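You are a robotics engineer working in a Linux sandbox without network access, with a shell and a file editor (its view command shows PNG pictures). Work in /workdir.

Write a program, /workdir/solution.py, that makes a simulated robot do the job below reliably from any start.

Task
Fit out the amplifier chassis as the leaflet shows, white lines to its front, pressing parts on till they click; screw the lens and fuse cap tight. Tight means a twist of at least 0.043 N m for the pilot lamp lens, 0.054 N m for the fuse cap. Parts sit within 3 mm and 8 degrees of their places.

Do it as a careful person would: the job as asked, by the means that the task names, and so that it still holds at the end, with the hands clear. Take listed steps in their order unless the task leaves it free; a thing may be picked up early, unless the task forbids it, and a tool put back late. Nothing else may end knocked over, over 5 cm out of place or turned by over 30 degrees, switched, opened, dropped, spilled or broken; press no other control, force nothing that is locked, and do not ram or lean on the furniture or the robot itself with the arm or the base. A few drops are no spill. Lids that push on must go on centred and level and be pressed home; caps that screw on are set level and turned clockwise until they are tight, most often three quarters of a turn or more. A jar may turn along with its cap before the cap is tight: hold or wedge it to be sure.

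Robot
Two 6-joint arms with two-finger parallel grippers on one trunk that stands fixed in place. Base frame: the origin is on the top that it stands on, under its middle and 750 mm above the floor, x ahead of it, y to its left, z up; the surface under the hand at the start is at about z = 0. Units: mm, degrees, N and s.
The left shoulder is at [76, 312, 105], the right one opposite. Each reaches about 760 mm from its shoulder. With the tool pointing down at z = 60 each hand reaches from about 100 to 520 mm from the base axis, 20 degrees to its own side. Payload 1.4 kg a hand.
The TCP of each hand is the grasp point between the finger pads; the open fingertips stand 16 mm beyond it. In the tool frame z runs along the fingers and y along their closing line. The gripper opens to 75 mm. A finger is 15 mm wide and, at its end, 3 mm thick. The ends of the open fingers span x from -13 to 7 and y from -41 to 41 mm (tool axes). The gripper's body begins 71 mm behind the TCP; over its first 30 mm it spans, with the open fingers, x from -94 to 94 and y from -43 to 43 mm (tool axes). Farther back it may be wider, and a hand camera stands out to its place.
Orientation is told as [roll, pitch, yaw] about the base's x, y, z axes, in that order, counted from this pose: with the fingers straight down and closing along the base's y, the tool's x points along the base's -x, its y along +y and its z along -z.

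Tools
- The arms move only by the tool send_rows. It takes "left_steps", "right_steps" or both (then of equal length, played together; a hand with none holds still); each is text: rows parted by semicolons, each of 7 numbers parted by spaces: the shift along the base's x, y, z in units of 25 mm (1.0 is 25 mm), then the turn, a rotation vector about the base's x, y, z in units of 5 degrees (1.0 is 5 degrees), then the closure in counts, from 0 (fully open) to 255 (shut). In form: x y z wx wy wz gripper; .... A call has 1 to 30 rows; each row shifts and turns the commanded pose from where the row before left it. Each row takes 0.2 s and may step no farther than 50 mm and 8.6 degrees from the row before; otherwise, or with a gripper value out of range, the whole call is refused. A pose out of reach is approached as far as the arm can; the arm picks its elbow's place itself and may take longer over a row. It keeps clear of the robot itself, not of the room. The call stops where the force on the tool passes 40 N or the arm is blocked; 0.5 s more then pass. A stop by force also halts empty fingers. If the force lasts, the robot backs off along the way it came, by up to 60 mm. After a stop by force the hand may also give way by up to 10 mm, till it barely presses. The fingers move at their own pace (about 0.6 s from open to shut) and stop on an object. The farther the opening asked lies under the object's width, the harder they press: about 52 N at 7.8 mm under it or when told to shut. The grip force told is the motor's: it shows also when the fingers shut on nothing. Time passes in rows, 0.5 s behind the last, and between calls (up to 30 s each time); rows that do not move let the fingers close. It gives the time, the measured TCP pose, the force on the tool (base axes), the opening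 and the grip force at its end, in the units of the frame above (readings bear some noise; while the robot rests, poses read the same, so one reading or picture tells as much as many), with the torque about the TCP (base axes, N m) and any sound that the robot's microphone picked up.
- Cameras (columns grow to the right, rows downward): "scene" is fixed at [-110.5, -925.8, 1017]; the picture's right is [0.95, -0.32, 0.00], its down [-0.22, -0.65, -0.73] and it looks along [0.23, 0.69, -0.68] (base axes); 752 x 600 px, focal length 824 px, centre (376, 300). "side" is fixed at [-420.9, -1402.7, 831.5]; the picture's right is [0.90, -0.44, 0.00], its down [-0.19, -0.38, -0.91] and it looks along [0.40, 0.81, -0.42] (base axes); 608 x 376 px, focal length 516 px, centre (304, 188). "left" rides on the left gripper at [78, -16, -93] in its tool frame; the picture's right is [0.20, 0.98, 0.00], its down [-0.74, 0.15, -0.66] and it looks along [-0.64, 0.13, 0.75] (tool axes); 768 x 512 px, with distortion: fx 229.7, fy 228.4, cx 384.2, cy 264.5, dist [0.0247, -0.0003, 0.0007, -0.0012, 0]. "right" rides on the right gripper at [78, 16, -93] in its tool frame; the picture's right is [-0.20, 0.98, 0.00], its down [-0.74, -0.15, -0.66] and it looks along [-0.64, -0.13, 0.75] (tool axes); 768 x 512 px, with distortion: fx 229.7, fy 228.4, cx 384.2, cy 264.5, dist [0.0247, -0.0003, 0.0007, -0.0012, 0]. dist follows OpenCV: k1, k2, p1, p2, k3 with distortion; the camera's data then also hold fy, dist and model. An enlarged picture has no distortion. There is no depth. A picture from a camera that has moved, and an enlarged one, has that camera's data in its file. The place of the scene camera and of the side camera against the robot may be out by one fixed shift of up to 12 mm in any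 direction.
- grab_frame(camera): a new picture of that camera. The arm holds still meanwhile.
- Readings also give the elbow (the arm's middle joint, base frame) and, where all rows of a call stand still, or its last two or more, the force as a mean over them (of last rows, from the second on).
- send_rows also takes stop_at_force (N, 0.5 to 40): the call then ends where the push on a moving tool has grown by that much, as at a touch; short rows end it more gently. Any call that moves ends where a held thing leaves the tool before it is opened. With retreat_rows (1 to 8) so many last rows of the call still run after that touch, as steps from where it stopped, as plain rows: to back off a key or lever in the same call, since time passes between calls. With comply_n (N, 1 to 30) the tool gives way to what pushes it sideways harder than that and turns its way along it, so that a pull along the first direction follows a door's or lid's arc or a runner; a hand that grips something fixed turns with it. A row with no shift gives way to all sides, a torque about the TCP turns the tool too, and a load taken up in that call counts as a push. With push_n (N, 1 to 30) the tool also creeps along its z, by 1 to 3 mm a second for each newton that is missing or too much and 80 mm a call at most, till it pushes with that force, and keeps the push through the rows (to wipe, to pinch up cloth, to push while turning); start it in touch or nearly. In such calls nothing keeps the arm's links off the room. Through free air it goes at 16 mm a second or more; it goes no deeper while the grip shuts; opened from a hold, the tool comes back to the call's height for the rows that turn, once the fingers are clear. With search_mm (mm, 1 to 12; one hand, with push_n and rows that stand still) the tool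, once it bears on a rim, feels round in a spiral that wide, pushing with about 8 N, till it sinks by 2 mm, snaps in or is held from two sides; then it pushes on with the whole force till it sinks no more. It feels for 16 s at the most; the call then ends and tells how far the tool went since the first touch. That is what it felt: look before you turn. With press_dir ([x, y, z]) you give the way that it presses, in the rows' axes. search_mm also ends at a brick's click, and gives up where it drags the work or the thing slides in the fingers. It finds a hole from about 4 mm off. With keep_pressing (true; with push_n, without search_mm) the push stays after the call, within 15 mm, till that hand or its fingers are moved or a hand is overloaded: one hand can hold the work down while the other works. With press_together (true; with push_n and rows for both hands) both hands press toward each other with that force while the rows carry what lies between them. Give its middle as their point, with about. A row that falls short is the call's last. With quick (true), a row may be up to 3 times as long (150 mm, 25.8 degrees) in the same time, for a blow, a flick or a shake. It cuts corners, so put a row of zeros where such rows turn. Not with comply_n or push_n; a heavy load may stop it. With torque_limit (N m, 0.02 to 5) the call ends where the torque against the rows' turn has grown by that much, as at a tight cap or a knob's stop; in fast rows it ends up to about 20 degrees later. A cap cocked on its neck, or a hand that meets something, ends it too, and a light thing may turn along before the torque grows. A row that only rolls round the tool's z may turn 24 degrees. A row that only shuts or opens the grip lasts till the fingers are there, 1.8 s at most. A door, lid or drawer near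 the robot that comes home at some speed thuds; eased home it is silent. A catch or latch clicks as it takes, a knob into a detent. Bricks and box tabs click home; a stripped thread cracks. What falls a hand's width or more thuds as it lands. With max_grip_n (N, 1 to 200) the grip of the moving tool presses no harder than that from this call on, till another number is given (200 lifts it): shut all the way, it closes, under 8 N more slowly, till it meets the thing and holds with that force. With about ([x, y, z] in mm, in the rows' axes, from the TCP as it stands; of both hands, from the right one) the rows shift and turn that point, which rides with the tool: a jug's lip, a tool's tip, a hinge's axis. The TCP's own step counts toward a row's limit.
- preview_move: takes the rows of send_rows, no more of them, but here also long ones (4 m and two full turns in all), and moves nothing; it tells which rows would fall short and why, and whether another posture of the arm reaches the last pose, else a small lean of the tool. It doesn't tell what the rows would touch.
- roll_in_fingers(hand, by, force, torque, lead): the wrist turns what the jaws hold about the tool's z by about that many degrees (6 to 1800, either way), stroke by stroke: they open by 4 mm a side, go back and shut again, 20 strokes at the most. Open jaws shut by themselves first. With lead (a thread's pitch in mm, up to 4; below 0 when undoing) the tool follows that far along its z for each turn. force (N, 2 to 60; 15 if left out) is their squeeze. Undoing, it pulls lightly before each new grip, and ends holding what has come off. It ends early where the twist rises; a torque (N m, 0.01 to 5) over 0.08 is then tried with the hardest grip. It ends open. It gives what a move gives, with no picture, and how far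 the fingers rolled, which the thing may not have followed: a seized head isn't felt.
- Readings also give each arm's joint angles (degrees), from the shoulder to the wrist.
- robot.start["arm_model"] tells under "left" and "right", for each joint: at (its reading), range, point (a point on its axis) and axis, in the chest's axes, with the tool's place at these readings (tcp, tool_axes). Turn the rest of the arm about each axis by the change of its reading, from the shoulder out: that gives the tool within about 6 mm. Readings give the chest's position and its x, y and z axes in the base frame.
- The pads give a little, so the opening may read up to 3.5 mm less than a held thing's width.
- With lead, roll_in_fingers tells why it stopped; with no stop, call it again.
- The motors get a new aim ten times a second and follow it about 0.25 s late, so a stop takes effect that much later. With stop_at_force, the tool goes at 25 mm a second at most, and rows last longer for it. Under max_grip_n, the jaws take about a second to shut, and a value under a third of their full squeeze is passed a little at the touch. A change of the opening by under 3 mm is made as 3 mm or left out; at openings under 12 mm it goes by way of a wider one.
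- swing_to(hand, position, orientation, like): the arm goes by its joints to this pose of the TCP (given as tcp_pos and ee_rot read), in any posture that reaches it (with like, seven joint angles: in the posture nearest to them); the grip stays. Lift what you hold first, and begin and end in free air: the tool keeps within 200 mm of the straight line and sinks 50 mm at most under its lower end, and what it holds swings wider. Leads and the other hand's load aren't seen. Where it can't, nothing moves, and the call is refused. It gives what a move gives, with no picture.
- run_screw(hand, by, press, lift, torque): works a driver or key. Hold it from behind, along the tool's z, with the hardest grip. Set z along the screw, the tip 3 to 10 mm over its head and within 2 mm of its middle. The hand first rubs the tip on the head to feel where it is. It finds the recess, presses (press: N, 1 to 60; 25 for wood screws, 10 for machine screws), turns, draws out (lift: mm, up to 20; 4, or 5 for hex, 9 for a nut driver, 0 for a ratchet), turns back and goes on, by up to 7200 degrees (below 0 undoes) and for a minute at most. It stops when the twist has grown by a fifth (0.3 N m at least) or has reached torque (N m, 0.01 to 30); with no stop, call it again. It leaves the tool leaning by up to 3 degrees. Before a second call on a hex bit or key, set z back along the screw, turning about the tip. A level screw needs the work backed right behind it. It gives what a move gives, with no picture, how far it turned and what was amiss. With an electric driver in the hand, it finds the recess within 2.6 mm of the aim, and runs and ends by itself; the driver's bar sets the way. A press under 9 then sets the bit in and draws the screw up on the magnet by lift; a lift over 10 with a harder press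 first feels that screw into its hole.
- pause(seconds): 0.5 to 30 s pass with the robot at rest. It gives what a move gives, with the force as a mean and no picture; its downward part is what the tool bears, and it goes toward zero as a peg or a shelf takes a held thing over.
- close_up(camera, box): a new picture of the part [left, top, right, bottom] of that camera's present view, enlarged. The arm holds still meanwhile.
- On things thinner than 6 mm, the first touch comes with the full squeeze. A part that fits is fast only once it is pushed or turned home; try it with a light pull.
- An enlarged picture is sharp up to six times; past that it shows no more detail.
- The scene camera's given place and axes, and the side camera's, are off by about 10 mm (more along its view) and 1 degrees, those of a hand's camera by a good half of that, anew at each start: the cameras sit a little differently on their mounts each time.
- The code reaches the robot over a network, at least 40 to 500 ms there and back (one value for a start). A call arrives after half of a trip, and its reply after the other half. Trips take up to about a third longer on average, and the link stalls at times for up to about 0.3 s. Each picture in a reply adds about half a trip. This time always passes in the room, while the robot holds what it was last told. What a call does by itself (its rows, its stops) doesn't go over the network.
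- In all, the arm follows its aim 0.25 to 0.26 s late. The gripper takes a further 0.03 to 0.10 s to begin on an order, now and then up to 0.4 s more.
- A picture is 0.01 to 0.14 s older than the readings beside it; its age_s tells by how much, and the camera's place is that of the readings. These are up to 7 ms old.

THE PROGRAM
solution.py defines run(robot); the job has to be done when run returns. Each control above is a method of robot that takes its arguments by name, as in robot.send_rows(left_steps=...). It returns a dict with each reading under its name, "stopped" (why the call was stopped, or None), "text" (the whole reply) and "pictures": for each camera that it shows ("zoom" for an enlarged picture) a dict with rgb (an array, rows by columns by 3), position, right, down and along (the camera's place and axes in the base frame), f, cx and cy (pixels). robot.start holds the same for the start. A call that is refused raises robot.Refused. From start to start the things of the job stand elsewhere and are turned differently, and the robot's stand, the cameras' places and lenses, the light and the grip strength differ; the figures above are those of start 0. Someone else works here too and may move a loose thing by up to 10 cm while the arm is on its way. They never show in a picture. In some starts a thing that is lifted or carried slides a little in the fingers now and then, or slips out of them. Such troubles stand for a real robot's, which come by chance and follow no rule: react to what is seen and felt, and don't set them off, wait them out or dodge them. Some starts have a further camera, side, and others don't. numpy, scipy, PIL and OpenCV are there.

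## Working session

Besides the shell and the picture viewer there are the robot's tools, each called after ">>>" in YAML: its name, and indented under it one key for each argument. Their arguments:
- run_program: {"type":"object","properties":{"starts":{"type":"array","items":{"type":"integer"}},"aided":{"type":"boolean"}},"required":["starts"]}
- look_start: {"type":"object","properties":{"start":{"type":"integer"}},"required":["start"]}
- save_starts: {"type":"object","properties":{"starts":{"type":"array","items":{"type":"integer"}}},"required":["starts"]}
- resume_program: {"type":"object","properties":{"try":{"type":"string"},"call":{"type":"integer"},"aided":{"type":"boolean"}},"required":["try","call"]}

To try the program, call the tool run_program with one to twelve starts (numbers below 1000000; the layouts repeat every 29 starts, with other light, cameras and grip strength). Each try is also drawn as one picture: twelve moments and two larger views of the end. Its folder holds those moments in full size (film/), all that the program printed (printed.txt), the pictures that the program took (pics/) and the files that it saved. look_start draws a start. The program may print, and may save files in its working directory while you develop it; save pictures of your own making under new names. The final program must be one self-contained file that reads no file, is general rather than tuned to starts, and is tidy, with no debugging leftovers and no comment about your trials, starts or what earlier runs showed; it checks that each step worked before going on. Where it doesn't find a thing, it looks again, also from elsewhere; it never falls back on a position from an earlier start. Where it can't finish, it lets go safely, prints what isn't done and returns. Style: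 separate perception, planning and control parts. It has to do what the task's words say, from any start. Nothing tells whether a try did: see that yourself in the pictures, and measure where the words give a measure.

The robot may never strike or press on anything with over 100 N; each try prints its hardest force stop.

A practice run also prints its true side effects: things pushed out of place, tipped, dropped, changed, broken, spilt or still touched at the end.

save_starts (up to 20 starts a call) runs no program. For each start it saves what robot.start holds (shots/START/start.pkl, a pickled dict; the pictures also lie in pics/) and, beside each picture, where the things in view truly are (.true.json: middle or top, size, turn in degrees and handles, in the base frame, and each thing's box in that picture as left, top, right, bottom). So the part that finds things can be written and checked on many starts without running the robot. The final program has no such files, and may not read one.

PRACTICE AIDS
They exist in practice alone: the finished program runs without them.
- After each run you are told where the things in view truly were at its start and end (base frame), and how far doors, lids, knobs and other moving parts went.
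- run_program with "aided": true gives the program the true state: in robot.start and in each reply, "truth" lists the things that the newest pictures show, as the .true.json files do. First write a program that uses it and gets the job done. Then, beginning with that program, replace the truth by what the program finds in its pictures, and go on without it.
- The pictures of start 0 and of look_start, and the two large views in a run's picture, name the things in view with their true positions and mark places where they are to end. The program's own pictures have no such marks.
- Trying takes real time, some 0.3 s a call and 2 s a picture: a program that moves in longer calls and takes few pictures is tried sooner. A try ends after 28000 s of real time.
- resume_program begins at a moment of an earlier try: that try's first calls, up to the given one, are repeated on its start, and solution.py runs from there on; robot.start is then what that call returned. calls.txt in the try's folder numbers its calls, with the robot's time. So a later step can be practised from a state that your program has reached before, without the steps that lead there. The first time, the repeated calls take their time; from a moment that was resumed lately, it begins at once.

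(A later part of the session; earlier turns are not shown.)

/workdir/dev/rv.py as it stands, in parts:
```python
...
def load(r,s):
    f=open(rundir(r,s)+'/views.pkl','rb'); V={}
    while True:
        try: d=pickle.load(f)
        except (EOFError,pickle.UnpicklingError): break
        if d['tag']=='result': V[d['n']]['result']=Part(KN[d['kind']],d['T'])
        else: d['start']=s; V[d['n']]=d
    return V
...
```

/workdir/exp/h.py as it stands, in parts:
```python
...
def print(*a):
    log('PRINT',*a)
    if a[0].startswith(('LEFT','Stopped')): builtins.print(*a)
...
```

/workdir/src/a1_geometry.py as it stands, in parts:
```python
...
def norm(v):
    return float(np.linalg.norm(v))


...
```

View /workdir/v/a.png

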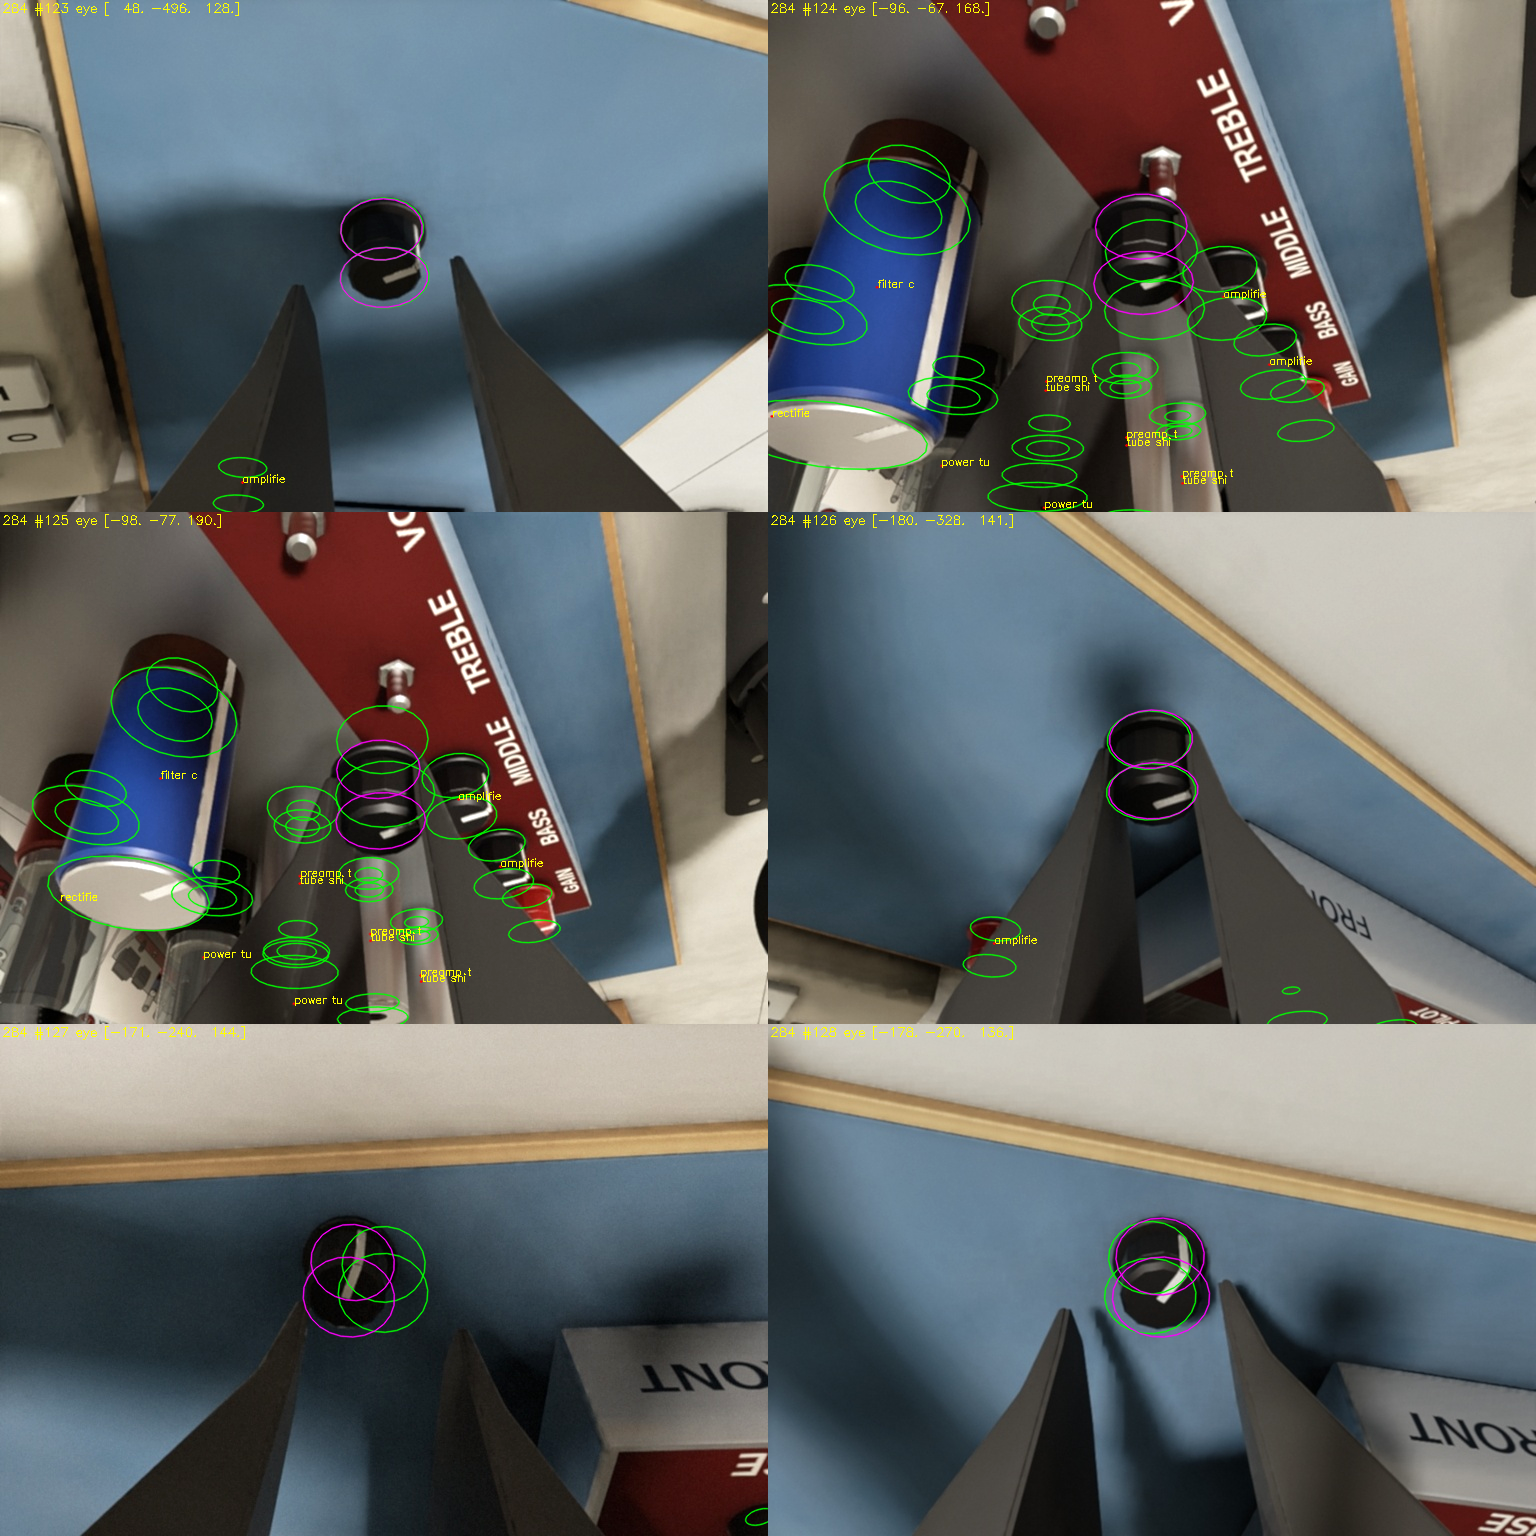

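```bash
cd /workdir && cat > dev/t98.py <<'E'
exec(open('/workdir/dev/rv.py').read())
import glob
alld=[]
for r in (31,33):
  for p in sorted(glob.glob(f'/workdir/runs/{r:03d}_start*')):
    s=int(p.split('start')[-1]); V=load(r,s)
    for a in('left','right'):
        ds=[d for d in V.values() if d['arm']==a]
        P=np.array([d['shot']['lens'][:3,3] for d in ds]); m=np.median(P,0); e=np.linalg.norm(P-m,axis=1); alld+=list(e)
        for d,x in zip(ds,e):
            if x>1.0: print(r,s,a,d['n'],d['call'],round(x,1),d['shot']['joints'].round())
print(np.percentile(alld,[50,90,99,99.5,100]),len(alld))
E
timeout 500 python dev/t98.py; sed -n 1,12p runs/033_start284/calls.txt | cut -c1-200; ls runs/033_start284 | head -30
```

```text
31 232 left 1 45 1.9 [-14. -21. 119.  82.  -8.  76.]
31 232 left 2 45 1.9 [ 25. -13. 114.  74.  -7.  99.]
31 232 left 3 45 1.5 [ 30.  -3. 110.  61. -16. 106.]
31 232 left 4 45 1.7 [ 21.  -5. 109.  57.  -7. 112.]
31 232 left 5 45 1.7 [ 21.  -1. 105.  55.  -7. 111.]
31 232 left 6 45 1.6 [ -7.  -2. 107.  61. -14.  85.]
31 232 left 7 45 1.7 [ -9.  -2. 104.  79.  -8.  80.]
31 232 left 8 45 1.6 [ 32. -14. 110.  74.   7.  61.]
31 232 left 9 45 1.7 [ 47.  -3. 108.  41.  30.  38.]
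31 232 left 17 85 1.5 [ 19.  17.  99.  58.   5. -70.]
31 232 left 18 93 2.5 [ 95.  13. 108.  55.   4. -85.]
31 232 left 19 102 2.1 [113.  30.  94.  73.  32. -64.]
31 232 left 20 110 2.1 [105. -15. 142.  13.  48.  44.]
31 232 left 21 119 1.5 [ 91.  13.  93.  70.   2. -51.]
31 232 left 22 127 1.2 [ -6.   0. 101.  76.   2. -51.]
31 232 left 23 140 1.6 [ -6.   1.  95.  82.   1. -52.]
31 232 left 24 143 1.3 [ 35.  30.  74.  59. -18. -52.]
31 232 left 25 151 1.8 [ 38.  24.  87.  52. -17. -47.]
31 232 left 26 154 2.2 [  56.   19.   80.   73.    9. -110.]
31 232 left 27 157 2.4 [ 46.  26.  82.  53.   4. -71.]
31 232 left 28 165 1.8 [ 48.  22.  90.  50.   4. -69.]
31 232 left 29 168 1.9 [ 45.  19.  97.  37.  -2. -60.]
31 232 left 30 177 1.2 [ 84.  12. 107.  49.  14.  52.]
31 232 left 31 186 1.7 [106.  -4. 128.  36.  42.  71.]
31 232 left 32 194 2.2 [106.  13. 123.  71.  43. -48.]
31 232 left 33 203 1.7 [ 74.  -4. 110.  72.   2. -47.]
31 232 left 34 206 2.5 [ 77. -18. 114.  63.  12.  15.]
31 232 left 35 209 1.3 [ 63.  -2. 109.  70.   2.  11.]
31 232 left 36 217 1.3 [-23.   8.  92.  77.   2. -24.]
31 232 left 38 231 1.6 [ 59.  12. 104.  61.   5. -66.]
31 232 left 39 239 1.9 [ 97.  13. 108.  55.   3. -84.]
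31 232 left 40 248 2.1 [117.  25. 100.  65.  34. -60.]
31 232 left 41 256 1.7 [ 29. -17. 139.  19. -46. -45.]
31 232 left 42 266 1.1 [51.  8. 95. 76. 13. 95.]
31 232 left 45 289 1.1 [ 24. -19. 132.  60.  -4.  46.]
31 232 left 46 297 1.8 [ 92.  14. 107.  57.   1. -89.]
31 232 left 47 306 1.8 [104.  18. 101.  69.  41. 106.]
31 232 left 48 314 2.1 [106.  15. 124.  69.  42. -48.]
31 232 left 49 323 1.8 [ 70.  -2. 110.  69.   2. -20.]
31 232 left 50 332 1.4 [-56.  -1. 102.  77.   4.  97.]
31 232 left 51 345 1.8 [-56.  -2. 100.  78.   2.  96.]
31 232 left 52 349 1.3 [ 32.   4. 107.  67.   1.  31.]
31 232 left 53 357 1.4 [ -0. -11. 117.  72.   2. -46.]
31 232 left 54 370 1.6 [  0. -11. 111.  79.   3. -46.]
31 232 left 55 373 1.3 [ 49.  -0. 117.  62.   1.   6.]
31 232 left 57 390 2.2 [ 97.   4. 126.  67.  27. -48.]
31 232 left 58 398 1.9 [104. -15. 140.  49.  59.  86.]
31 232 left 59 407 1.0 [ 61. -13. 122.  67.   2. 105.]
31 232 left 60 415 1.5 [-36. -12. 117.  73.   2.  68.]
31 232 left 61 425 1.2 [-35. -12. 111.  79.   2.  69.]
31 232 left 62 428 1.5 [ 65.   7. 108.  62.   2. -34.]
31 232 left 63 436 1.8 [ 70.  -2. 124.  55.   1. -80.]
31 232 left 64 445 2.5 [ 94.  19. 113.  69.  34. -50.]
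31 232 left 65 453 1.7 [ 86. -13. 138.  47.  51.  83.]
31 232 left 66 462 1.1 [ 49.  -9. 120.  67.   2.  93.]
31 232 left 67 471 1.1 [-46. -12. 118.  72.   3. 103.]
31 232 left 68 482 1.9 [-47. -11. 111.  78.   2. 102.]
31 232 left 71 506 1.2 [-73. -13. 124.  67.   4. -59.]
31 232 left 72 514 1.6 [  1. -14. 109.  82.   2. -59.]
31 232 left 73 525 1.4 [  2. -13. 112.  80.   3. -59.]
31 232 left 76 548 1.1 [-70.  43.  50.  72.   4.   4.]
31 232 left 77 558 1.5 [-25. -15. 107.  74.   7.  18.]
31 232 left 78 570 1.0 [-23. -18. 114.  71.   7.  20.]
31 232 left 81 593 1.1 [-79.  33.  82.  24.  -9. -16.]
31 232 left 82 602 2.5 [ 95.   6. 126.  65.  47. -62.]
31 232 left 83 611 2.0 [  66.   -8.  117.   69.    2. -100.]
31 232 left 84 620 1.9 [-46. -11. 107.  82.   3. 103.]
31 232 left 85 630 1.5 [-46. -11. 110.  80.   3. 103.]
31 232 left 99 843 1.1 [-71.  48.  51.  66.   1. -13.]
31 232 left 100 851 1.4 [-16. -32. 132.  70.  10.  41.]
31 232 left 101 861 1.2 [-14. -33. 132.  71.  11.  43.]
31 232 left 104 884 1.1 [-72.  46.  56.  75.   4. -74.]
31 232 left 105 893 1.4 [-43. -19. 125.  73.   3.  43.]
31 232 left 106 906 1.5 [-43. -20. 126.  73.   3.  51.]
31 232 left 110 937 1.1 [-55. -13. 121.  69.   3.  48.]
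31 232 left 111 946 1.2 [-53. -13. 121.  70.   3.  48.]
31 232 left 117 995 1.8 [-63.  14.  93.  71.   3.  55.]
31 232 right 14 81 2.0 [-40.  -8. 110.  80.  -7.  81.]
31 232 right 15 81 1.1 [-24. -11. 112.  78.  -7.  83.]
31 232 right 16 81 1.0 [  0.  -6. 108.  81.  -8.  91.]
31 232 right 69 487 1.9 [ 19.   9. 105.  72.  13. -69.]
31 232 right 70 496 1.2 [ 74.  31.  79.  73. -11.  90.]
31 232 right 79 574 1.3 [ 21.   7. 114.  75.   6. -15.]
31 232 right 90 666 1.8 [  71.   11.   98.   72.    1. -106.]
31 232 right 91 745 1.8 [ 71.  18.  90.  74.   1. -68.]
31 232 right 95 774 1.7 [  67.   -1.  105.   78.    1. -105.]
31 232 right 102 865 1.1 [  4.  -9. 129.  62.   2. 100.]
31 232 right 108 918 1.6 [ 55. -17. 136.  56.  -8. -48.]
31 232 right 112 950 1.7 [  -5.   -7.  128.   66.   -9. -108.]
31 232 right 116 985 1.1 [ 70. -13. 146. -16.  23.  14.]
31 232 right 118 999 1.8 [ 67.  27.  76.  79.   1. -73.]
31 238 left 1 45 1.5 [ 17.  -8. 114.  83. -19.  85.]
31 238 left 3 45 1.0 [ 43.  17.  87.  61. -16. 100.]
31 238 left 5 45 1.7 [ 32.  22.  82.  64. -18. 105.]
31 238 left 6 45 1.8 [ 13.   6.  97.  74. -11.  99.]
31 238 left 7 45 1.3 [ 13.   5.  97.  75. -11.  84.]
31 238 left 9 45 1.6 [54. 10. 94. 47. 31. 56.]
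31 238 left 17 85 1.1 [ 22.   5. 102.  71.  -1.  92.]
31 238 left 19 102 1.3 [ 2.  0. 96. 82. -1. 43.]
31 238 left 20 106 1.4 [ 45.   4. 142. -24.  -3. -69.]
31 238 left 21 114 1.4 [ 43.  -2. 145. -23.  -7. -68.]
31 238 left 22 117 2.2 [  61.   31.   67.   62.    4. -109.]
31 238 left 23 120 2.0 [  61.   31.   64.   79.    7. -109.]
31 238 left 24 123 1.4 [66. 32. 72. 55. 36. 10.]
31 238 left 25 126 1.8 [ 54.  54.  38.  74.   3. -58.]
31 238 left 26 134 2.0 [ 75.  23.  92.  59.  -2. -20.]
31 238 left 27 144 1.3 [ 63. -16. 136.  25. -18. -26.]
31 238 left 28 152 2.6 [105.  21. 116.  60.  52. -71.]
31 238 left 29 162 1.7 [70. 16. 89. 73. -2.  2.]
31 238 left 30 170 1.7 [-9.  2. 99. 77.  0. 25.]
31 238 left 31 182 1.1 [-10.   2.  94.  82.  -1.  24.]
31 238 left 32 185 1.9 [ 45.  26.  86.  71. -37. -98.]
31 238 left 33 195 3.1 [ 96.  22. 114.  49.  54. -85.]
31 238 left 34 205 2.5 [ 65.  17.  85.  77. -13. -96.]
31 238 left 37 220 1.3 [-17.  -3. 101.  76. -11. -68.]
31 238 left 38 232 1.3 [-19.  -3.  96.  81. -10. -68.]
31 238 left 39 235 1.5 [ 64. -24. 140.  30.  10.   1.]
31 238 left 40 244 3.1 [ 98.  17. 124.  66.  48. -58.]
31 238 left 41 253 2.0 [ 69.  -6. 115.  69.  -2. -93.]
31 238 left 42 262 1.9 [-36.  -7. 108.  77.   1.  43.]
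31 238 left 43 275 1.3 [-34.  -7. 105.  79.   2.  32.]
31 238 left 44 278 1.1 [46. 18. 90. 70. -1. 41.]
31 238 left 45 286 1.4 [ 24.  -6. 113.  72.  -1. -26.]
31 238 left 46 297 1.1 [ 24.  -6. 107.  78.  -1. -26.]
31 238 left 48 308 2.2 [ 17. -16. 120.  74.  -1. -77.]
31 238 left 49 320 2.0 [ 17. -16. 115.  80.  -0. -78.]
31 238 left 50 323 1.0 [ 32.   5. 106.  68.  -1.  27.]
31 238 left 51 333 2.0 [  2. -17. 121.  75.  -1. -92.]
31 238 left 52 344 2.3 [  1. -18. 117.  80.  -0. -93.]
31 238 left 55 366 1.2 [-68.  22.  84.  72.   1. -87.]
31 238 left 56 375 2.0 [ 28.  -9. 107.  80.  -1. -51.]
31 238 left 57 388 2.0 [ 28.  -9. 108.  79.  -1. -51.]
31 238 left 60 411 1.2 [-75.  21.  84.  72. -11. -95.]
31 238 left 61 419 1.1 [  5. -18. 107.  77.  -2. -15.]
31 238 left 62 434 1.1 [  3. -21. 116.  72.  -4. -16.]
31 238 left 63 437 1.3 [-60.  53.  40.  71.   8. -65.]
31 238 left 64 446 2.6 [ 69.  -0. 123.  56.  -2. -86.]
31 238 left 65 456 1.0 [ 55.  -2. 119.  61.  -2.  80.]
31 238 left 67 473 3.1 [ 94.  31.  95.  77.  31. -53.]
31 238 left 68 481 1.3 [ 89.   1. 126.  49.  48.  84.]
31 238 left 69 490 2.6 [  65.    3.  107.   70.  -13. -104.]
31 238 left 70 498 1.1 [ -9. -18. 110.  75.  -5. -28.]
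31 238 left 71 509 1.1 [-12. -20. 116.  73.  -6. -31.]
31 238 left 73 521 2.5 [-70.   2. 101.  74.   1.  90.]
31 238 left 74 533 2.4 [-71.   3. 104.  72.   0.  90.]
31 238 left 75 536 2.7 [-65.  30.  85.  63. -11.  82.]
31 238 left 77 555 1.6 [-71.  29.  83.  64.   1.  -2.]
31 238 left 78 563 1.6 [-58.   1. 109.  68.   1.  11.]
31 238 left 79 635 1.8 [-60.   0. 110.  68.   0.  25.]
31 238 left 80 638 1.4 [-76.  14. 102.  61.   1.  -5.]
31 238 left 81 646 1.3 [-61.  13.  90.  75.   1. -13.]
31 238 left 82 661 1.2 [-61.  13.  90.  76.   0. -13.]
31 238 left 83 717 1.8 [-67.  12.  92.  74.   0.  26.]
31 238 left 84 720 1.7 [-69.  43.  60.  74.   1.   0.]
31 238 left 85 729 2.0 [ 37. -20. 126.  72.  -2. -43.]
31 238 left 86 740 1.8 [ 35. -20. 126.  73.  -2. -44.]
31 238 left 89 764 2.9 [-69.  26.  86.  58. -10. -63.]
31 238 left 90 772 1.7 [ 10. -33. 131.  73. -10. -57.]
31 238 left 91 787 1.9 [  7. -33. 132.  73. -11. -63.]
31 238 left 92 790 1.1 [-60.  35.  73.  68. -11. -85.]
31 238 left 93 798 1.4 [-11. -33. 131.  69.  -3. -17.]
31 238 left 94 810 1.1 [-13. -35. 133.  68.  -3. -17.]
31 238 left 98 840 2.3 [-44. -22. 127.  74.   0.  56.]
31 238 left 99 853 1.8 [-44. -22. 127.  74.  -0.  55.]
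31 238 left 100 856 2.1 [-60.  21.  94.  51.   6.  24.]
31 238 left 102 864 1.8 [-60.  22.  94.  52.   6.  23.]
31 238 left 103 874 1.1 [-42. -21. 124.  69. -10. -61.]
31 238 left 104 885 1.7 [-43. -21. 126.  68.  -9. -62.]
31 238 right 53 348 1.2 [19. 15. 94. 70. -1. 15.]
31 238 right 54 356 1.5 [ 61.   6. 108.  65.  -3.  27.]
31 238 right 58 392 1.5 [-28.  -0. 136.  57. -38.  65.]
31 238 right 59 401 2.2 [ 46. -24. 147.  24. -43. -50.]
31 238 right 88 753 2.0 [  65.    0.  121.   58.   -3. -104.]
31 238 right 96 822 2.0 [ 66.   6. 116.  58.  -2. -58.]
31 245 left 1 47 1.7 [ 79. -14. 113.  81.   8. -87.]
31 245 left 2 47 1.5 [  82.   -2.  107.   62.   10. -100.]
31 245 left 3 47 1.6 [ 78.  17.  86.  62.   9. -90.]
31 245 left 4 47 1.3 [ 69.  20.  84.  71.  17. -98.]
31 245 left 17 87 1.0 [ 67.  -6. 122.  59.  14.  98.]
31 245 left 18 96 1.6 [105.  13. 139.  30.  76. -91.]
31 245 left 19 106 1.1 [ 69.   8.  98.  79.  11. 102.]
31 245 left 20 114 1.1 [  9.  -3. 104.  71.  -6. -23.]
31 245 left 21 125 1.1 [  8.  -3. 100.  77.  -6. -24.]
31 245 left 22 128 1.7 [ 73.  12. 109.  31.  -1. -83.]
31 245 left 23 136 1.6 [ 73.  10. 115.  27.  -1. -84.]
31 245 left 24 139 1.8 [ 91.  36.  85.  63.  34. -82.]
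31 245 left 26 157 1.7 [ 63.  -1. 108.  75. -14. -90.]
31 245 left 27 160 1.2 [ 67. -11. 111.  65.  -9.  -8.]
31 245 left 28 163 1.0 [ 64.  -7. 113.  63.  -3.  -5.]
31 245 left 29 171 1.0 [ -5.  -4. 105.  70.   5.  23.]
31 245 left 31 189 1.4 [55. 35. 71. 78. -1. -3.]
31 245 left 32 198 1.7 [ 82.  32.  82.  67.  -0. -99.]
31 245 left 33 207 1.4 [101.  36.  83.  69.  33. -78.]
31 245 left 34 216 1.1 [ 92.  -3. 127.  61.  55.  92.]
31 245 left 35 225 1.7 [ 63.  -4. 108.  72. -12. -68.]
31 245 left 36 228 2.1 [ 80.   9.  93.  81.  -2. -86.]
31 245 left 37 231 1.3 [ 73.  -0. 106.  76.  -2. -84.]
31 245 left 39 248 1.2 [ 64.  -6. 110.  66.   1.  17.]
31 245 left 40 256 1.0 [-17.  -1. 100.  71.  -1.  -5.]
31 245 left 41 265 1.1 [-19.  -2.  97.  76.  -3.  -8.]
31 245 left 42 268 1.9 [ 63.  20.  93.  69.  -2. -36.]
31 245 left 43 276 1.2 [ 58.  19. 101.  63.  -1.  87.]
31 245 left 44 286 1.9 [  47.   22.   95.   75.  -41. -108.]
31 245 left 45 296 1.8 [ 92.  19. 117.  63.  45. -67.]
31 245 left 46 305 2.0 [  60.    6.  103.   76.  -12. -104.]
31 245 left 47 314 1.0 [-27.  -9. 110.  75.   9.  46.]
31 245 left 48 329 1.4 [-26. -11. 108.  78.   9.  47.]
31 245 left 49 332 1.1 [37. 13. 96. 72. -2. 36.]
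31 245 left 50 340 1.4 [ 21.  -3. 110.  76.  -1. -25.]
31 245 left 51 351 1.7 [ 22.  -2. 104.  82.  -0. -25.]
31 245 left 52 354 1.2 [ 42.   4. 114.  65.  -1.  35.]
31 245 left 53 362 1.8 [ 68.   1. 122.  59.  -2. -82.]
31 245 left 54 372 1.8 [ 91.  17. 112.  71.  26. -56.]
31 245 left 55 380 1.0 [ 81.  -6. 133.  42.  54.  73.]
31 245 left 56 389 1.1 [ 47.   3. 110.  70.  -1.  92.]
31 245 left 57 397 1.9 [ 15. -12. 119.  76.  -1. -76.]
31 245 left 58 408 1.8 [ 15. -12. 112.  83.   0. -76.]
31 245 left 59 411 1.2 [ 33.  12. 105.  68.  13.  28.]
31 245 left 60 414 1.6 [ 69.  15. 126.  60.  58.  23.]
31 245 left 61 417 1.1 [ 51.  -9. 130.  47.  28. -22.]
31 245 left 62 420 1.0 [ 49. -14. 133.  45.  27.  -5.]
31 245 left 66 448 1.4 [ 96.   3. 128.  55.  31. -84.]
31 245 left 68 465 1.6 [ 67.   7. 105.  70.  -2. -39.]
31 245 left 69 474 1.7 [  1. -14. 120.  77.  -1. -90.]
31 245 left 70 483 1.6 [  2. -14. 115.  82.   0. -90.]
31 245 left 73 506 1.7 [-72.  26.  78.  78.   1.  92.]
31 245 left 74 515 1.7 [ 26.  -6. 105.  84.  -1. -50.]
31 245 left 75 527 1.6 [ 25.  -7. 106.  83.  -2. -51.]
31 245 left 78 549 1.5 [-66.  25.  79.  65.  -1.  -8.]
31 245 left 79 558 1.1 [  4. -15. 107.  79.  -6. -27.]
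31 245 left 83 598 1.7 [-67.  28.  74.  68.   2.   5.]
31 245 left 84 606 1.0 [-10. -14. 108.  78.  -5. -26.]
31 245 left 85 618 1.2 [-11. -16. 113.  76.  -5. -26.]
31 245 left 86 621 1.2 [ 34.  -2. 120.  64.  -1.  33.]
31 245 left 87 629 1.5 [-51.   4. 100.  78.   1. -97.]
31 245 left 88 641 1.4 [-51.   4. 103.  75.   1. -98.]
31 245 left 89 645 1.8 [-58.  47.  54.  81.   1. 107.]
31 245 left 90 653 1.1 [-55.   5. 107.  72.   0.  17.]
31 245 left 91 730 2.0 [-62.  -5. 116.  72.   0.  82.]
31 245 left 96 810 1.1 [ 21. -24. 128.  77.  11.  77.]
31 245 left 97 825 1.5 [ 22. -24. 128.  77.  11.  79.]
31 245 left 98 829 1.3 [-60.  43.  61.  77. -12. -85.]
31 245 left 99 839 1.4 [  8. -28. 130.  74. -10. -53.]
31 245 left 100 850 1.3 [  6. -29. 131.  73. -10. -51.]
31 245 left 101 854 1.2 [-62.  52.  43.  74.   1.   0.]
31 245 left 102 863 1.4 [-14. -27. 131.  73.  10.  58.]
31 245 left 103 872 1.4 [-11. -28. 130.  76.  11.  63.]
31 245 left 107 904 1.7 [-40. -19. 125.  76.   1.  62.]
31 245 left 108 916 1.4 [-40. -19. 126.  76.   0.  62.]
31 245 left 124 1031 2.1 [-29.  -1.  97.  77.  17. -92.]
31 245 left 127 1055 1.1 [-71.  40.  66.  75.   0.  19.]
31 245 left 128 1064 1.5 [-51. -13. 122.  74.   0.  69.]
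31 245 left 129 1076 1.7 [-52. -14. 122.  74.   0.  71.]
31 245 right 14 83 1.1 [-20.  -5. 107.  81. -10.  72.]
31 245 right 15 83 1.4 [ -2.  -9. 110.  79. -10.  92.]
31 245 right 93 744 1.3 [  73.   16.   84.   78.   -2. -107.]
31 245 right 104 876 1.5 [ 39.  -7. 128.  58.  -1. -70.]
31 245 right 113 940 1.1 [ 24. -16. 135.  65.   4. -56.]
31 245 right 116 965 1.5 [ 44. -10. 134.  60.   3. -43.]
31 245 right 117 974 1.0 [ 45. -11. 129.  66.   4. -42.]
31 245 right 120 999 1.7 [ 54. -11. 134.  59.   4. -63.]
31 245 right 122 1017 1.7 [ 62. -17. 152. -23.   1.   5.]
31 245 right 123 1026 1.9 [ 68.  19.  88.  71.  -1. -94.]
31 245 right 125 1036 1.4 [ 68.  21.  84.  74.  -2. -89.]
31 245 right 126 1044 1.0 [ 69.  -2. 125.  56.  -1. -93.]
31 250 left 1 45 1.4 [ -2. -17. 122.  80. -21.  92.]
31 250 left 2 45 1.4 [ 29.  -6. 113.  67. -19. 109.]
31 250 left 3 45 1.0 [ 33.  13.  92.  66. -18.  99.]
31 250 left 4 45 1.9 [ 24.  16.  90.  70. -19. 103.]
31 250 left 5 45 1.5 [ 23.  22.  83.  71. -20. 103.]
31 250 left 6 45 1.1 [  1.   3. 103.  63. -15.  96.]
31 250 left 7 45 1.4 [  1.   2. 102.  66. -14.  82.]
31 250 left 20 106 2.0 [ 38.  -6. 127.  36. -29. -49.]
< truncated lines 274-1428 >
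...89.]
33 307 left 60 398 1.1 [ 40.   1. 112.  69.  -1. 100.]
33 307 left 61 406 2.4 [-44.  -9. 116.  75.   2. 106.]
33 307 left 62 425 2.3 [-45.  -9. 116.  74.   0. 104.]
33 307 left 63 441 3.0 [-45.  -9. 110.  81.   1. 105.]
33 307 left 67 472 1.9 [ -0. -10. 109.  83.   0. -60.]
33 307 left 68 491 2.1 [  1. -10. 108.  83.   0. -60.]
33 307 left 72 523 2.9 [-43. -19. 113.  84. -11. 106.]
33 307 left 73 538 2.7 [-45. -21. 120.  79. -11. 105.]
33 307 left 79 586 1.0 [-34.  -6.  98.  78.   4.  10.]
33 307 left 81 602 1.1 [ 21. -12. 129.  66.  -0. -24.]
33 307 left 82 611 3.0 [-73.  23.  75.  83.   2. 106.]
33 307 left 83 622 3.4 [-73.  23.  78.  80.   2. 106.]
33 307 left 87 655 1.3 [-64.  22.  85.  74.   2.   8.]
33 307 left 88 741 1.9 [-66.  21.  85.  75.   2.  23.]
33 307 left 95 834 1.1 [-13. -29. 131.  68.  -2. -13.]
33 307 left 100 878 1.9 [-41. -16. 123.  75.   2.  51.]
33 307 left 101 890 1.5 [-40. -18. 125.  75.   1.  52.]
33 307 left 105 922 1.7 [-51. -11. 119.  73.   2.  51.]
33 307 left 106 933 2.2 [-51. -10. 120.  73.   1.  50.]
33 307 right 14 81 1.6 [-40.  -6. 109.  82.  -9.  82.]
33 307 right 15 81 1.3 [-24.  -9. 111.  79.  -8.  85.]
33 307 right 16 81 1.3 [ -1.  -4. 107.  83.  -9.  92.]
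33 307 right 64 445 1.6 [ 28.   5. 110.  70.  12. -89.]
33 307 right 65 454 1.1 [ 71.  20.  96.  66. -12. 104.]
33 307 right 70 503 1.0 [ 67. -10. 127.  67.   0.  40.]
33 307 right 76 559 1.5 [-56.  -7. 140.  50. -32.  97.]
33 307 right 85 636 1.8 [ 77.   5. 127.  15. -17. -18.]
33 307 right 90 753 1.9 [  64.   -1.  106.   79.   -0. -105.]
33 307 right 92 804 1.1 [ 27.  -1. 122.  63.   0.  75.]
33 307 right 97 850 1.5 [ 27. -10. 131.  63.   0. -48.]
33 307 right 102 894 1.9 [   2.    5.  117.   62.    1. -101.]
33 307 right 109 958 1.2 [69. 38. 58. 77.  5. 27.]
33 307 right 110 961 1.2 [ -1. -17. 136.  66.   0. -34.]
33 308 left 1 45 1.5 [ -1. -17. 122.  79. -21.  92.]
33 308 left 2 45 1.1 [ 29.  -7. 114.  67. -19. 110.]
33 308 left 5 45 1.2 [ 25.  16.  87.  63.  -9. 105.]
33 308 left 6 45 1.3 [  2.   3. 104.  63. -14.  98.]
33 308 left 7 45 1.2 [  2.   1. 102.  66. -15.  83.]
33 308 left 9 45 1.5 [49.  9. 98. 47. 29. 45.]
33 308 left 17 85 1.7 [37. 15. 90. 68.  3. 30.]
33 308 left 19 105 1.5 [ -4.  -4. 100.  76.   0.  14.]
33 308 left 20 108 2.2 [ 39.  -5. 127.  36. -29. -48.]
33 308 left 21 116 3.1 [100.  17. 123.  57.  54. -68.]
33 308 left 22 125 2.2 [  66.    8.  100.   80.  -13. -102.]
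33 308 left 23 128 2.7 [  98.    2.  111.   74.   17. -107.]
33 308 left 24 131 2.9 [104.   6. 113.  72.  27. -99.]
33 308 left 25 134 3.5 [112.  19. 109.  74.  36. -27.]
33 308 left 26 137 2.7 [ 71.  -9. 111.  62.  -8. -43.]
33 308 left 27 140 3.2 [ 92.   7. 100.  76.   8. -98.]
33 308 left 28 143 2.3 [  66.    7.   99.   81.  -13. -106.]
33 308 left 31 170 1.0 [44. 24. 75. 76.  7. 48.]
33 308 left 33 192 1.5 [-29.   3.  92.  78.  -5. -10.]
33 308 left 35 203 1.6 [-37.  -3. 104.  75. -11. -46.]
33 308 left 36 219 1.5 [-37.  -3. 101.  79.  -9. -45.]
33 308 left 37 222 1.1 [17. 15. 97. 74. -1. 20.]
33 308 left 38 231 1.7 [ 83. -12. 131.  58.  38.  86.]
33 308 left 40 248 2.1 [ 10.  -6. 113.  77.  -2. -30.]
33 308 left 41 261 2.0 [  9.  -4. 106.  83.  -1. -31.]
33 308 left 42 264 2.0 [ 31.  -8. 128.  54. -33. -68.]
33 308 left 43 267 3.4 [ 57.   7. 110.  66.  -2. -48.]
33 308 left 44 270 2.2 [ 32.  -8. 129.  53. -33. -67.]
33 308 left 45 273 1.8 [ 33.  -8. 129.  53. -33. -67.]
33 308 left 46 281 3.4 [ 92.   2. 143.  40.  56. -83.]
33 308 left 47 291 2.9 [ 62.   1. 112.  70.  -2. -83.]
33 308 left 48 300 1.3 [-21.  -9. 117.  77.  -1.  73.]
33 308 left 49 312 1.3 [-22. -10. 111.  82.  -1.  73.]
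33 308 left 50 315 2.2 [ 40.  -3. 121.  66.  -2.  -3.]
33 308 left 51 323 3.0 [ 62.  -9. 132.  60.  -2. -83.]
33 308 left 52 332 3.2 [ 91.  11. 126.  69.  32. -48.]
33 308 left 53 340 1.7 [ 74.  -5. 133.  55.  48.  94.]
33 308 left 54 349 3.0 [  59.   -8.  121.   71.   -2. -101.]
33 308 left 56 369 1.2 [-33.  -4. 106.  82.  -0.  62.]
33 308 left 61 415 1.1 [  3. -16. 113.  76.   3.  22.]
33 308 left 70 485 1.0 [-66.  37.  61.  74.   5.  27.]
33 308 left 71 488 1.6 [-71.  -2. 137. -11. -10.  -1.]
33 308 left 73 494 2.0 [-70.  -2. 137. -11.  -9.  -2.]
33 308 left 75 500 1.7 [-71.  -2. 136. -10. -10.  -2.]
33 308 left 77 506 1.8 [-78.   2. 133.  -7. -29. -15.]
33 308 left 79 512 1.9 [-78.   1. 132.  -5. -29. -14.]
33 308 left 80 515 1.2 [-67.  37.  60.  73.   1.  12.]
33 308 left 81 518 1.7 [-70.  -2. 137. -11.  -9.  -1.]
33 308 left 84 529 1.7 [-70.  -3. 137. -11.  -9.  -2.]
33 308 left 86 535 1.8 [-78.   1. 132.  -5. -28. -15.]
33 308 left 88 541 2.5 [-70.  -2. 136. -10.  -9.  -2.]
33 308 left 90 547 1.9 [-79.   2. 133.  -7. -29. -14.]
33 308 left 92 562 3.3 [ 81.  16. 113.  72.  27. -54.]
33 308 left 93 570 2.2 [ 83. -11. 136.  48.  55.  83.]
33 308 left 94 579 1.0 [ 56.  -3. 113.  69.  10.  75.]
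33 308 left 97 604 1.2 [ 23.  -6. 124.  65.  -1.  28.]
33 308 left 98 613 1.8 [-57.  14.  89.  80.  -0. -98.]
33 308 left 99 624 2.2 [-57.  15.  91.  78.  -0. -97.]
33 308 left 109 816 2.7 [ 18. -22. 127.  78.  -1. -53.]
33 308 left 110 826 2.8 [ 17. -21. 128.  78.  -1. -56.]
33 308 left 114 856 1.5 [-27. -22. 127.  78.  -0.  67.]
33 308 left 115 869 1.1 [-26. -22. 128.  78.  -1.  67.]
33 308 left 118 892 1.1 [-72.  39.  68.  75.  -0.  -4.]
33 308 left 119 902 1.6 [-41. -18. 126.  76.  -1.  72.]
33 308 left 120 912 1.7 [-41. -18. 126.  77.  -1.  71.]
33 308 left 123 934 1.4 [-68.  36.  73.  74.  -0. -79.]
33 308 left 124 943 1.7 [-52. -12. 120.  76.   0.  73.]
33 308 left 125 953 1.9 [-52. -12. 121.  75.  -1.  72.]
33 308 left 128 977 1.6 [-67.  38.  70.  75.  -0. -78.]
33 308 left 129 985 1.1 [-55.   1. 109.  74.   0.  39.]
33 308 left 130 996 1.1 [-55.   0. 110.  73.  -0.  38.]
33 308 right 13 81 1.1 [ 25.  -3. 103.  82.   8. -22.]
33 308 right 14 81 1.4 [ 27.   5.  97.  81.   8. -64.]
33 308 right 15 81 1.7 [ 44.   6.  95.  77.   9. -63.]
33 308 right 67 462 2.5 [-37.   9. 124.  56. -35.  93.]
33 308 right 68 465 1.7 [-37.   9. 124.  51. -33.  76.]
33 308 right 69 475 2.1 [ 20. -16. 136.  49. -58. -83.]
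33 308 right 82 522 1.1 [ 15. -15. 119.  69. -20.  75.]
33 308 right 101 639 2.2 [  76.   21.   86.   71.   -1. -107.]
33 308 right 102 723 2.4 [ 76.  24.  82.  71.  -1. -80.]
33 308 right 104 734 2.1 [  73.    6.   97.   74.   -1. -107.]
33 308 right 112 838 1.4 [ 56.  -7. 129.  55.  -2.  99.]
33 308 right 116 873 1.5 [ 20.  -7. 127.  57.  -1.  84.]
33 308 right 122 924 1.7 [ 72.  -4. 126.  55.  -1. -49.]
33 308 right 126 957 1.8 [ 22.  -1. 123.  38. -38. -65.]
33 308 right 127 965 2.2 [ 39. -17. 139.  47. -40. -80.]
33 312 left 3 45 1.3 [ 41.  19.  85.  64. -17. 102.]
33 312 left 4 45 1.1 [ 32.  19.  85.  67. -18. 108.]
33 312 left 5 45 1.0 [ 31.  24.  79.  68. -19. 107.]
33 312 left 6 45 1.7 [ 56.  23.  80.  82.  18. -64.]
33 312 left 7 45 1.5 [ 60.  18.  86.  83.  17. -60.]
33 312 left 21 116 1.0 [ 54.  49.  54.  71.   3. -52.]
33 312 left 22 120 1.6 [ 46.  31.  80.  64.   7. -52.]
33 312 left 23 129 1.7 [ 87.  34.  77.  68.   1. -94.]
33 312 left 25 149 1.1 [ 44.  29. 100.  69. -50.  66.]
33 312 left 27 161 1.6 [ 67.  16.  81.  76. -20. -52.]
33 312 left 29 172 1.5 [ -5.  -5. 105.  70.   5.  25.]
33 312 left 30 183 1.2 [ -4.  -7. 102.  75.   5.  27.]
33 312 left 31 187 1.4 [ 58.   2. 115.  65.  -5. -91.]
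33 312 left 32 195 1.2 [ 69.  11. 110.  58.  -3. -22.]
33 312 left 33 204 1.4 [ 58. -21. 140.  30. -19. -27.]
33 312 left 34 212 1.4 [103.  10. 130.  57.  52. -70.]
33 312 left 35 221 1.1 [ 64.  -5. 109.  68. -10. -43.]
33 312 left 36 224 1.4 [ 71.  -1. 101.  77. -11. -94.]
33 312 left 37 227 1.4 [ 63.  -1. 105.  77. -14. -96.]
33 312 left 39 249 1.3 [-17.  -4.  97.  77.   5.  27.]
33 312 left 43 277 1.4 [ 85.   6. 123.  47.  30. -98.]
33 312 left 45 294 1.3 [ 52.   8. 104.  69.  -2.  96.]
33 312 left 48 316 1.0 [ 77.   0. 128.  62.  50.  84.]
33 312 left 49 324 1.2 [ 48.  16. 114.  71.  45. -64.]
33 312 left 50 333 1.0 [ 23.   7.  94.  81.  -1. -68.]
33 312 left 52 350 1.1 [ 16. -12. 112.  82.  -1. -75.]
33 312 left 53 353 1.0 [56. 37. 68. 77. -2. 21.]
33 312 left 54 361 1.2 [ 72.  10. 112.  60.  -3. -79.]
33 312 left 55 371 1.3 [ 92.  25.  99.  74.  26. -55.]
33 312 left 59 407 1.3 [  2. -15. 114.  82.  -0. -89.]
33 312 left 62 430 1.2 [-61.  29.  73.  78.   1. 103.]
33 312 left 63 439 1.0 [ 26.  -6. 105.  83.  -1. -50.]
33 312 left 64 453 1.7 [ 26.  -7. 107.  82.  -1. -50.]
33 312 left 65 457 1.8 [-60.  39.  69.  50.  35.  53.]
33 312 left 66 466 1.4 [100.  11. 128.  69.  41. -54.]
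33 312 left 67 475 1.5 [ 60. -11. 119.  70. -13. -76.]
33 312 left 75 541 1.1 [ 35.  -2. 120.  64.  -1.  34.]
33 312 left 76 550 1.1 [-68.   3. 101.  76.   0.  96.]
33 312 left 77 562 1.6 [-68.   4. 103.  74.   0.  96.]
33 312 left 78 565 1.3 [-60.  40.  67.  75.   0. -60.]
33 312 left 79 574 1.6 [-56.   4. 107.  70.   1.  16.]
33 312 left 80 647 1.5 [-63.  -5. 115.  71.   0.  75.]
33 312 left 81 651 1.2 [-67.  22.  92.  67.   0. -82.]
33 312 left 86 728 1.5 [-60.  44.  60.  77.   1.  -2.]
33 312 left 87 738 1.5 [ 33. -18. 125.  75.  -1. -45.]
33 312 left 88 747 1.0 [ 34. -17. 125.  75.  -1. -45.]
33 312 left 89 751 1.1 [-62.  49.  49.  82.  12.  83.]
33 312 left 92 776 1.0 [ -64.   43.   61.   77.   -0. -113.]
33 312 left 93 784 1.3 [-27. -23. 128.  77.  -1.  63.]
33 312 left 94 795 1.4 [-27. -24. 128.  77.  -1.  62.]
33 312 left 97 817 1.1 [-64.  39.  68.  74.   0.  -6.]
33 312 left 98 826 1.0 [-41. -19. 125.  76.   0.  61.]
33 312 left 99 838 1.4 [-41. -19. 126.  75.  -0.  61.]
33 312 left 103 869 1.4 [-52. -13. 121.  74.   1.  67.]
33 312 left 104 879 1.5 [-52. -14. 122.  73.   0.  65.]
33 312 right 61 419 1.1 [43. 20. 91. 67. -2. 46.]
33 312 right 70 498 1.1 [ 47.  -4. 126.  76.   1. -59.]
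33 312 right 71 506 1.5 [ 52. -21. 156. -35. -24.  -1.]
33 312 right 84 709 1.6 [  39.   18.   98.   66.  -14. -105.]
33 312 right 85 717 1.6 [ 52.   9. 110.  61. -14. -95.]
33 316 left 1 45 2.1 [-10. -13. 113.  81.  -9.  67.]
33 316 left 2 45 1.7 [ 23. -11. 112.  75.  -8. 100.]
33 316 left 3 45 1.8 [ 29.  -2. 110.  61. -16. 108.]
33 316 left 4 45 2.0 [ 19.   2. 106.  65. -18. 113.]
33 316 left 5 45 1.8 [ 18.   8. 101.  64. -18. 113.]
33 316 left 6 45 1.0 [ -8.  -6. 113.  60. -15. 102.]
33 316 left 7 45 1.7 [-10.  -7. 112.  64. -15.  84.]
33 316 left 8 45 1.3 [ 21. -25. 123.  63.  -7.  71.]
33 316 left 17 85 1.1 [12. 10. 97. 73.  0. -1.]
33 316 left 18 93 1.7 [ -6.   2. 100.  77.   1. -48.]
33 316 left 19 103 1.4 [ -5.   2.  95.  82.   2. -47.]
33 316 left 22 117 2.0 [ 66.  -0. 123.  56.   4. -81.]
33 316 left 23 126 1.2 [ 95.  14. 117.  65.  33. -45.]
33 316 left 24 134 1.5 [ 95. -17. 139.  42.  56.  76.]
33 316 left 25 143 2.7 [ 76.  -6. 113.  71.   1. -93.]
33 316 left 26 146 2.5 [ 69. -15. 114.  61.  -6. -17.]
33 316 left 27 149 2.2 [ 96.  21.  91.  83.  13. -79.]
33 316 left 28 153 1.7 [ 57.  -4. 112.  71.   0.  88.]
33 316 left 30 173 1.4 [-19.   8.  89.  83.   2. -46.]
33 316 left 31 176 2.0 [ 45.  16. 104.  37.   2. -90.]
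33 316 left 32 184 2.5 [ 64.  -4. 126.  57.   4. -82.]
33 316 left 33 193 2.0 [ 91.  19. 112.  74.  27. -53.]
33 316 left 34 202 1.2 [ 84.  -7. 131.  47.  56.  84.]
33 316 left 35 212 2.4 [ 57.  -2. 106.  69. -10. -60.]
33 316 left 36 220 1.2 [-35.   7.  93.  75. -10. -66.]
33 316 left 37 232 1.4 [-37.   7.  86.  82. -10. -67.]
33 316 left 38 235 1.2 [19. 13. 95. 71.  1. 26.]
33 316 left 39 243 1.2 [-40.   6.  95.  77.   1. -53.]
33 316 left 41 261 1.1 [ 53. -22. 135.  64.  24.  89.]
33 316 left 42 269 1.5 [ 37.   4. 137.  51.  65. -72.]
33 316 left 43 278 2.0 [  5.   1. 101.  77.   2. -68.]
33 316 left 44 288 1.5 [ -1. -10. 116.  73.   1. -43.]
33 316 left 45 298 1.4 [  0. -10. 111.  79.   2. -42.]
33 316 left 46 301 2.0 [ 53.  19.  95.  65.   1. -30.]
33 316 left 47 309 2.7 [ 70.  -0. 123.  56.   0. -77.]
33 316 left 48 318 2.0 [ 91.  18. 116.  67.  35. -49.]
33 316 left 50 335 1.7 [ 47.  -8. 120.  67.   1.  96.]
33 316 left 51 343 1.7 [-34. -10. 117.  72.   2.  74.]
33 316 left 52 352 2.2 [-36. -10. 111.  79.   1.  73.]
33 316 left 53 356 1.7 [ 62.  -5. 130.  35.  28. -31.]
33 316 left 54 366 1.1 [ 49.  13. 107.  60.   4.  52.]
33 316 left 55 375 1.7 [ 86.  -2. 134.  45.  34. -91.]
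33 316 left 57 392 2.4 [ 60.   1. 111.  67.   0. -87.]
33 316 left 58 401 2.1 [-42.  -1. 107.  73.   1.  50.]
33 316 left 59 417 1.4 [-43.  -2. 103.  78.   1.  50.]
33 316 left 62 439 1.2 [-71.  38.  60.  68.   2.   7.]
33 316 left 64 461 1.2 [-10. -18. 115.  73.   5.  22.]
33 316 left 68 492 1.2 [-24. -14. 107.  74.   6.  24.]
33 316 left 69 503 1.0 [-24. -16. 114.  71.   6.  24.]
33 316 left 73 535 1.0 [ 47.  -7. 129.  57.   0.  80.]
33 316 left 74 544 1.8 [ 95.  14. 121.  69.  33. -45.]
33 316 left 75 552 1.5 [ 80. -14. 140.  40.  49.  78.]
33 316 left 76 561 2.3 [ 64.  -7. 117.  68.   1. -97.]
33 316 left 77 570 2.7 [-45. -10. 107.  82.   2. 108.]
33 316 left 78 583 2.3 [-45. -10. 109.  80.   2. 109.]
33 316 left 79 587 1.5 [ 26. -15. 131.  63.   1. -30.]
33 316 left 81 608 1.6 [ -63.   22.   81.   76.    2. -104.]
33 316 left 84 633 1.5 [-68.  51.  48.  79.   2. -65.]
33 316 left 85 641 1.7 [-66.  21.  87.  71.   2.  10.]
33 316 left 86 715 2.0 [-66.  21.  86.  72.   2.  10.]
33 316 left 90 775 1.3 [-64.  54.  42.  72.  -3. -20.]
33 316 left 91 783 1.4 [-15. -31. 131.  71.  10.  48.]
33 316 left 92 793 1.2 [-15. -32. 132.  70.  10.  48.]
33 316 left 95 815 2.4 [-73.  38.  69.  59.   6.  19.]
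33 316 left 100 855 1.5 [-72.  48.  53.  77.   2. -69.]
33 316 left 101 864 2.2 [-56. -14. 123.  71.   2.  67.]
33 316 left 102 876 1.9 [-56. -15. 123.  71.   2.  68.]
33 316 right 13 81 1.4 [ 13.  -4. 105.  83.  10. -30.]
33 316 right 14 81 2.4 [ 17.   3. 100.  81.  10. -71.]
33 316 right 15 81 2.2 [ 35.   1. 100.  78.  10. -69.]
33 316 right 82 612 1.2 [ 34. -20. 142.  23.  21.  30.]
33 316 right 83 622 1.1 [ 25. -11. 137.  59. -41. -95.]
33 316 right 88 727 2.2 [  67.   -3.  107.   75.   -1. -108.]
33 316 right 89 770 1.1 [58. 11. 94. 75. -1.  9.]
33 316 right 93 797 1.4 [ 19.   2. 121.  59.   0. -20.]
33 316 right 98 836 1.4 [ -8. -10. 131.  60.   1.  89.]
33 316 right 103 880 1.4 [ 26.  -7. 127.  51.  -9. -42.]
33 316 right 104 888 1.4 [ 71.  37.  58.  73.  -8. -31.]
33 316 right 105 900 1.4 [ 71.  37.  59.  73.  -7. -31.]
33 316 right 108 922 1.9 [ 45. -12. 132.  60.  -1. -73.]
33 316 right 109 930 1.5 [  75.   25.   79.   75.   -1. -103.]
33 316 right 110 940 1.7 [  75.   25.   78.   76.   -1. -103.]
[1.15 2.   3.   3.24 4.69] 2780
1 2.0 s send_rows
2 4.2 s send_rows
3 6.2 s send_rows
4 6.3 s grab_frame
5 10.9 s send_rows
6 11.0 s grab_frame
7 11.3 s close_up
8 13.6 s send_rows
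9 13.7 s grab_frame
10 14.0 s close_up
11 19.7 s send_rows
12 19.7 s grab_frame
calls.txt
ck_1002.pkl
ck_1082.pkl
ck_145.pkl
ck_261.pkl
ck_327.pkl
ck_359.pkl
ck_383.pkl
ck_441.pkl
ck_513.pkl
ck_559.pkl
ck_611.pkl
ck_701.pkl
ck_723.pkl
ck_820.pkl
ck_83.pkl
ck_891.pkl
ck_932.pkl
ck_959.pkl
film
film.png
log.txt
pics
printed.txt
solution.py
views.pkl
```

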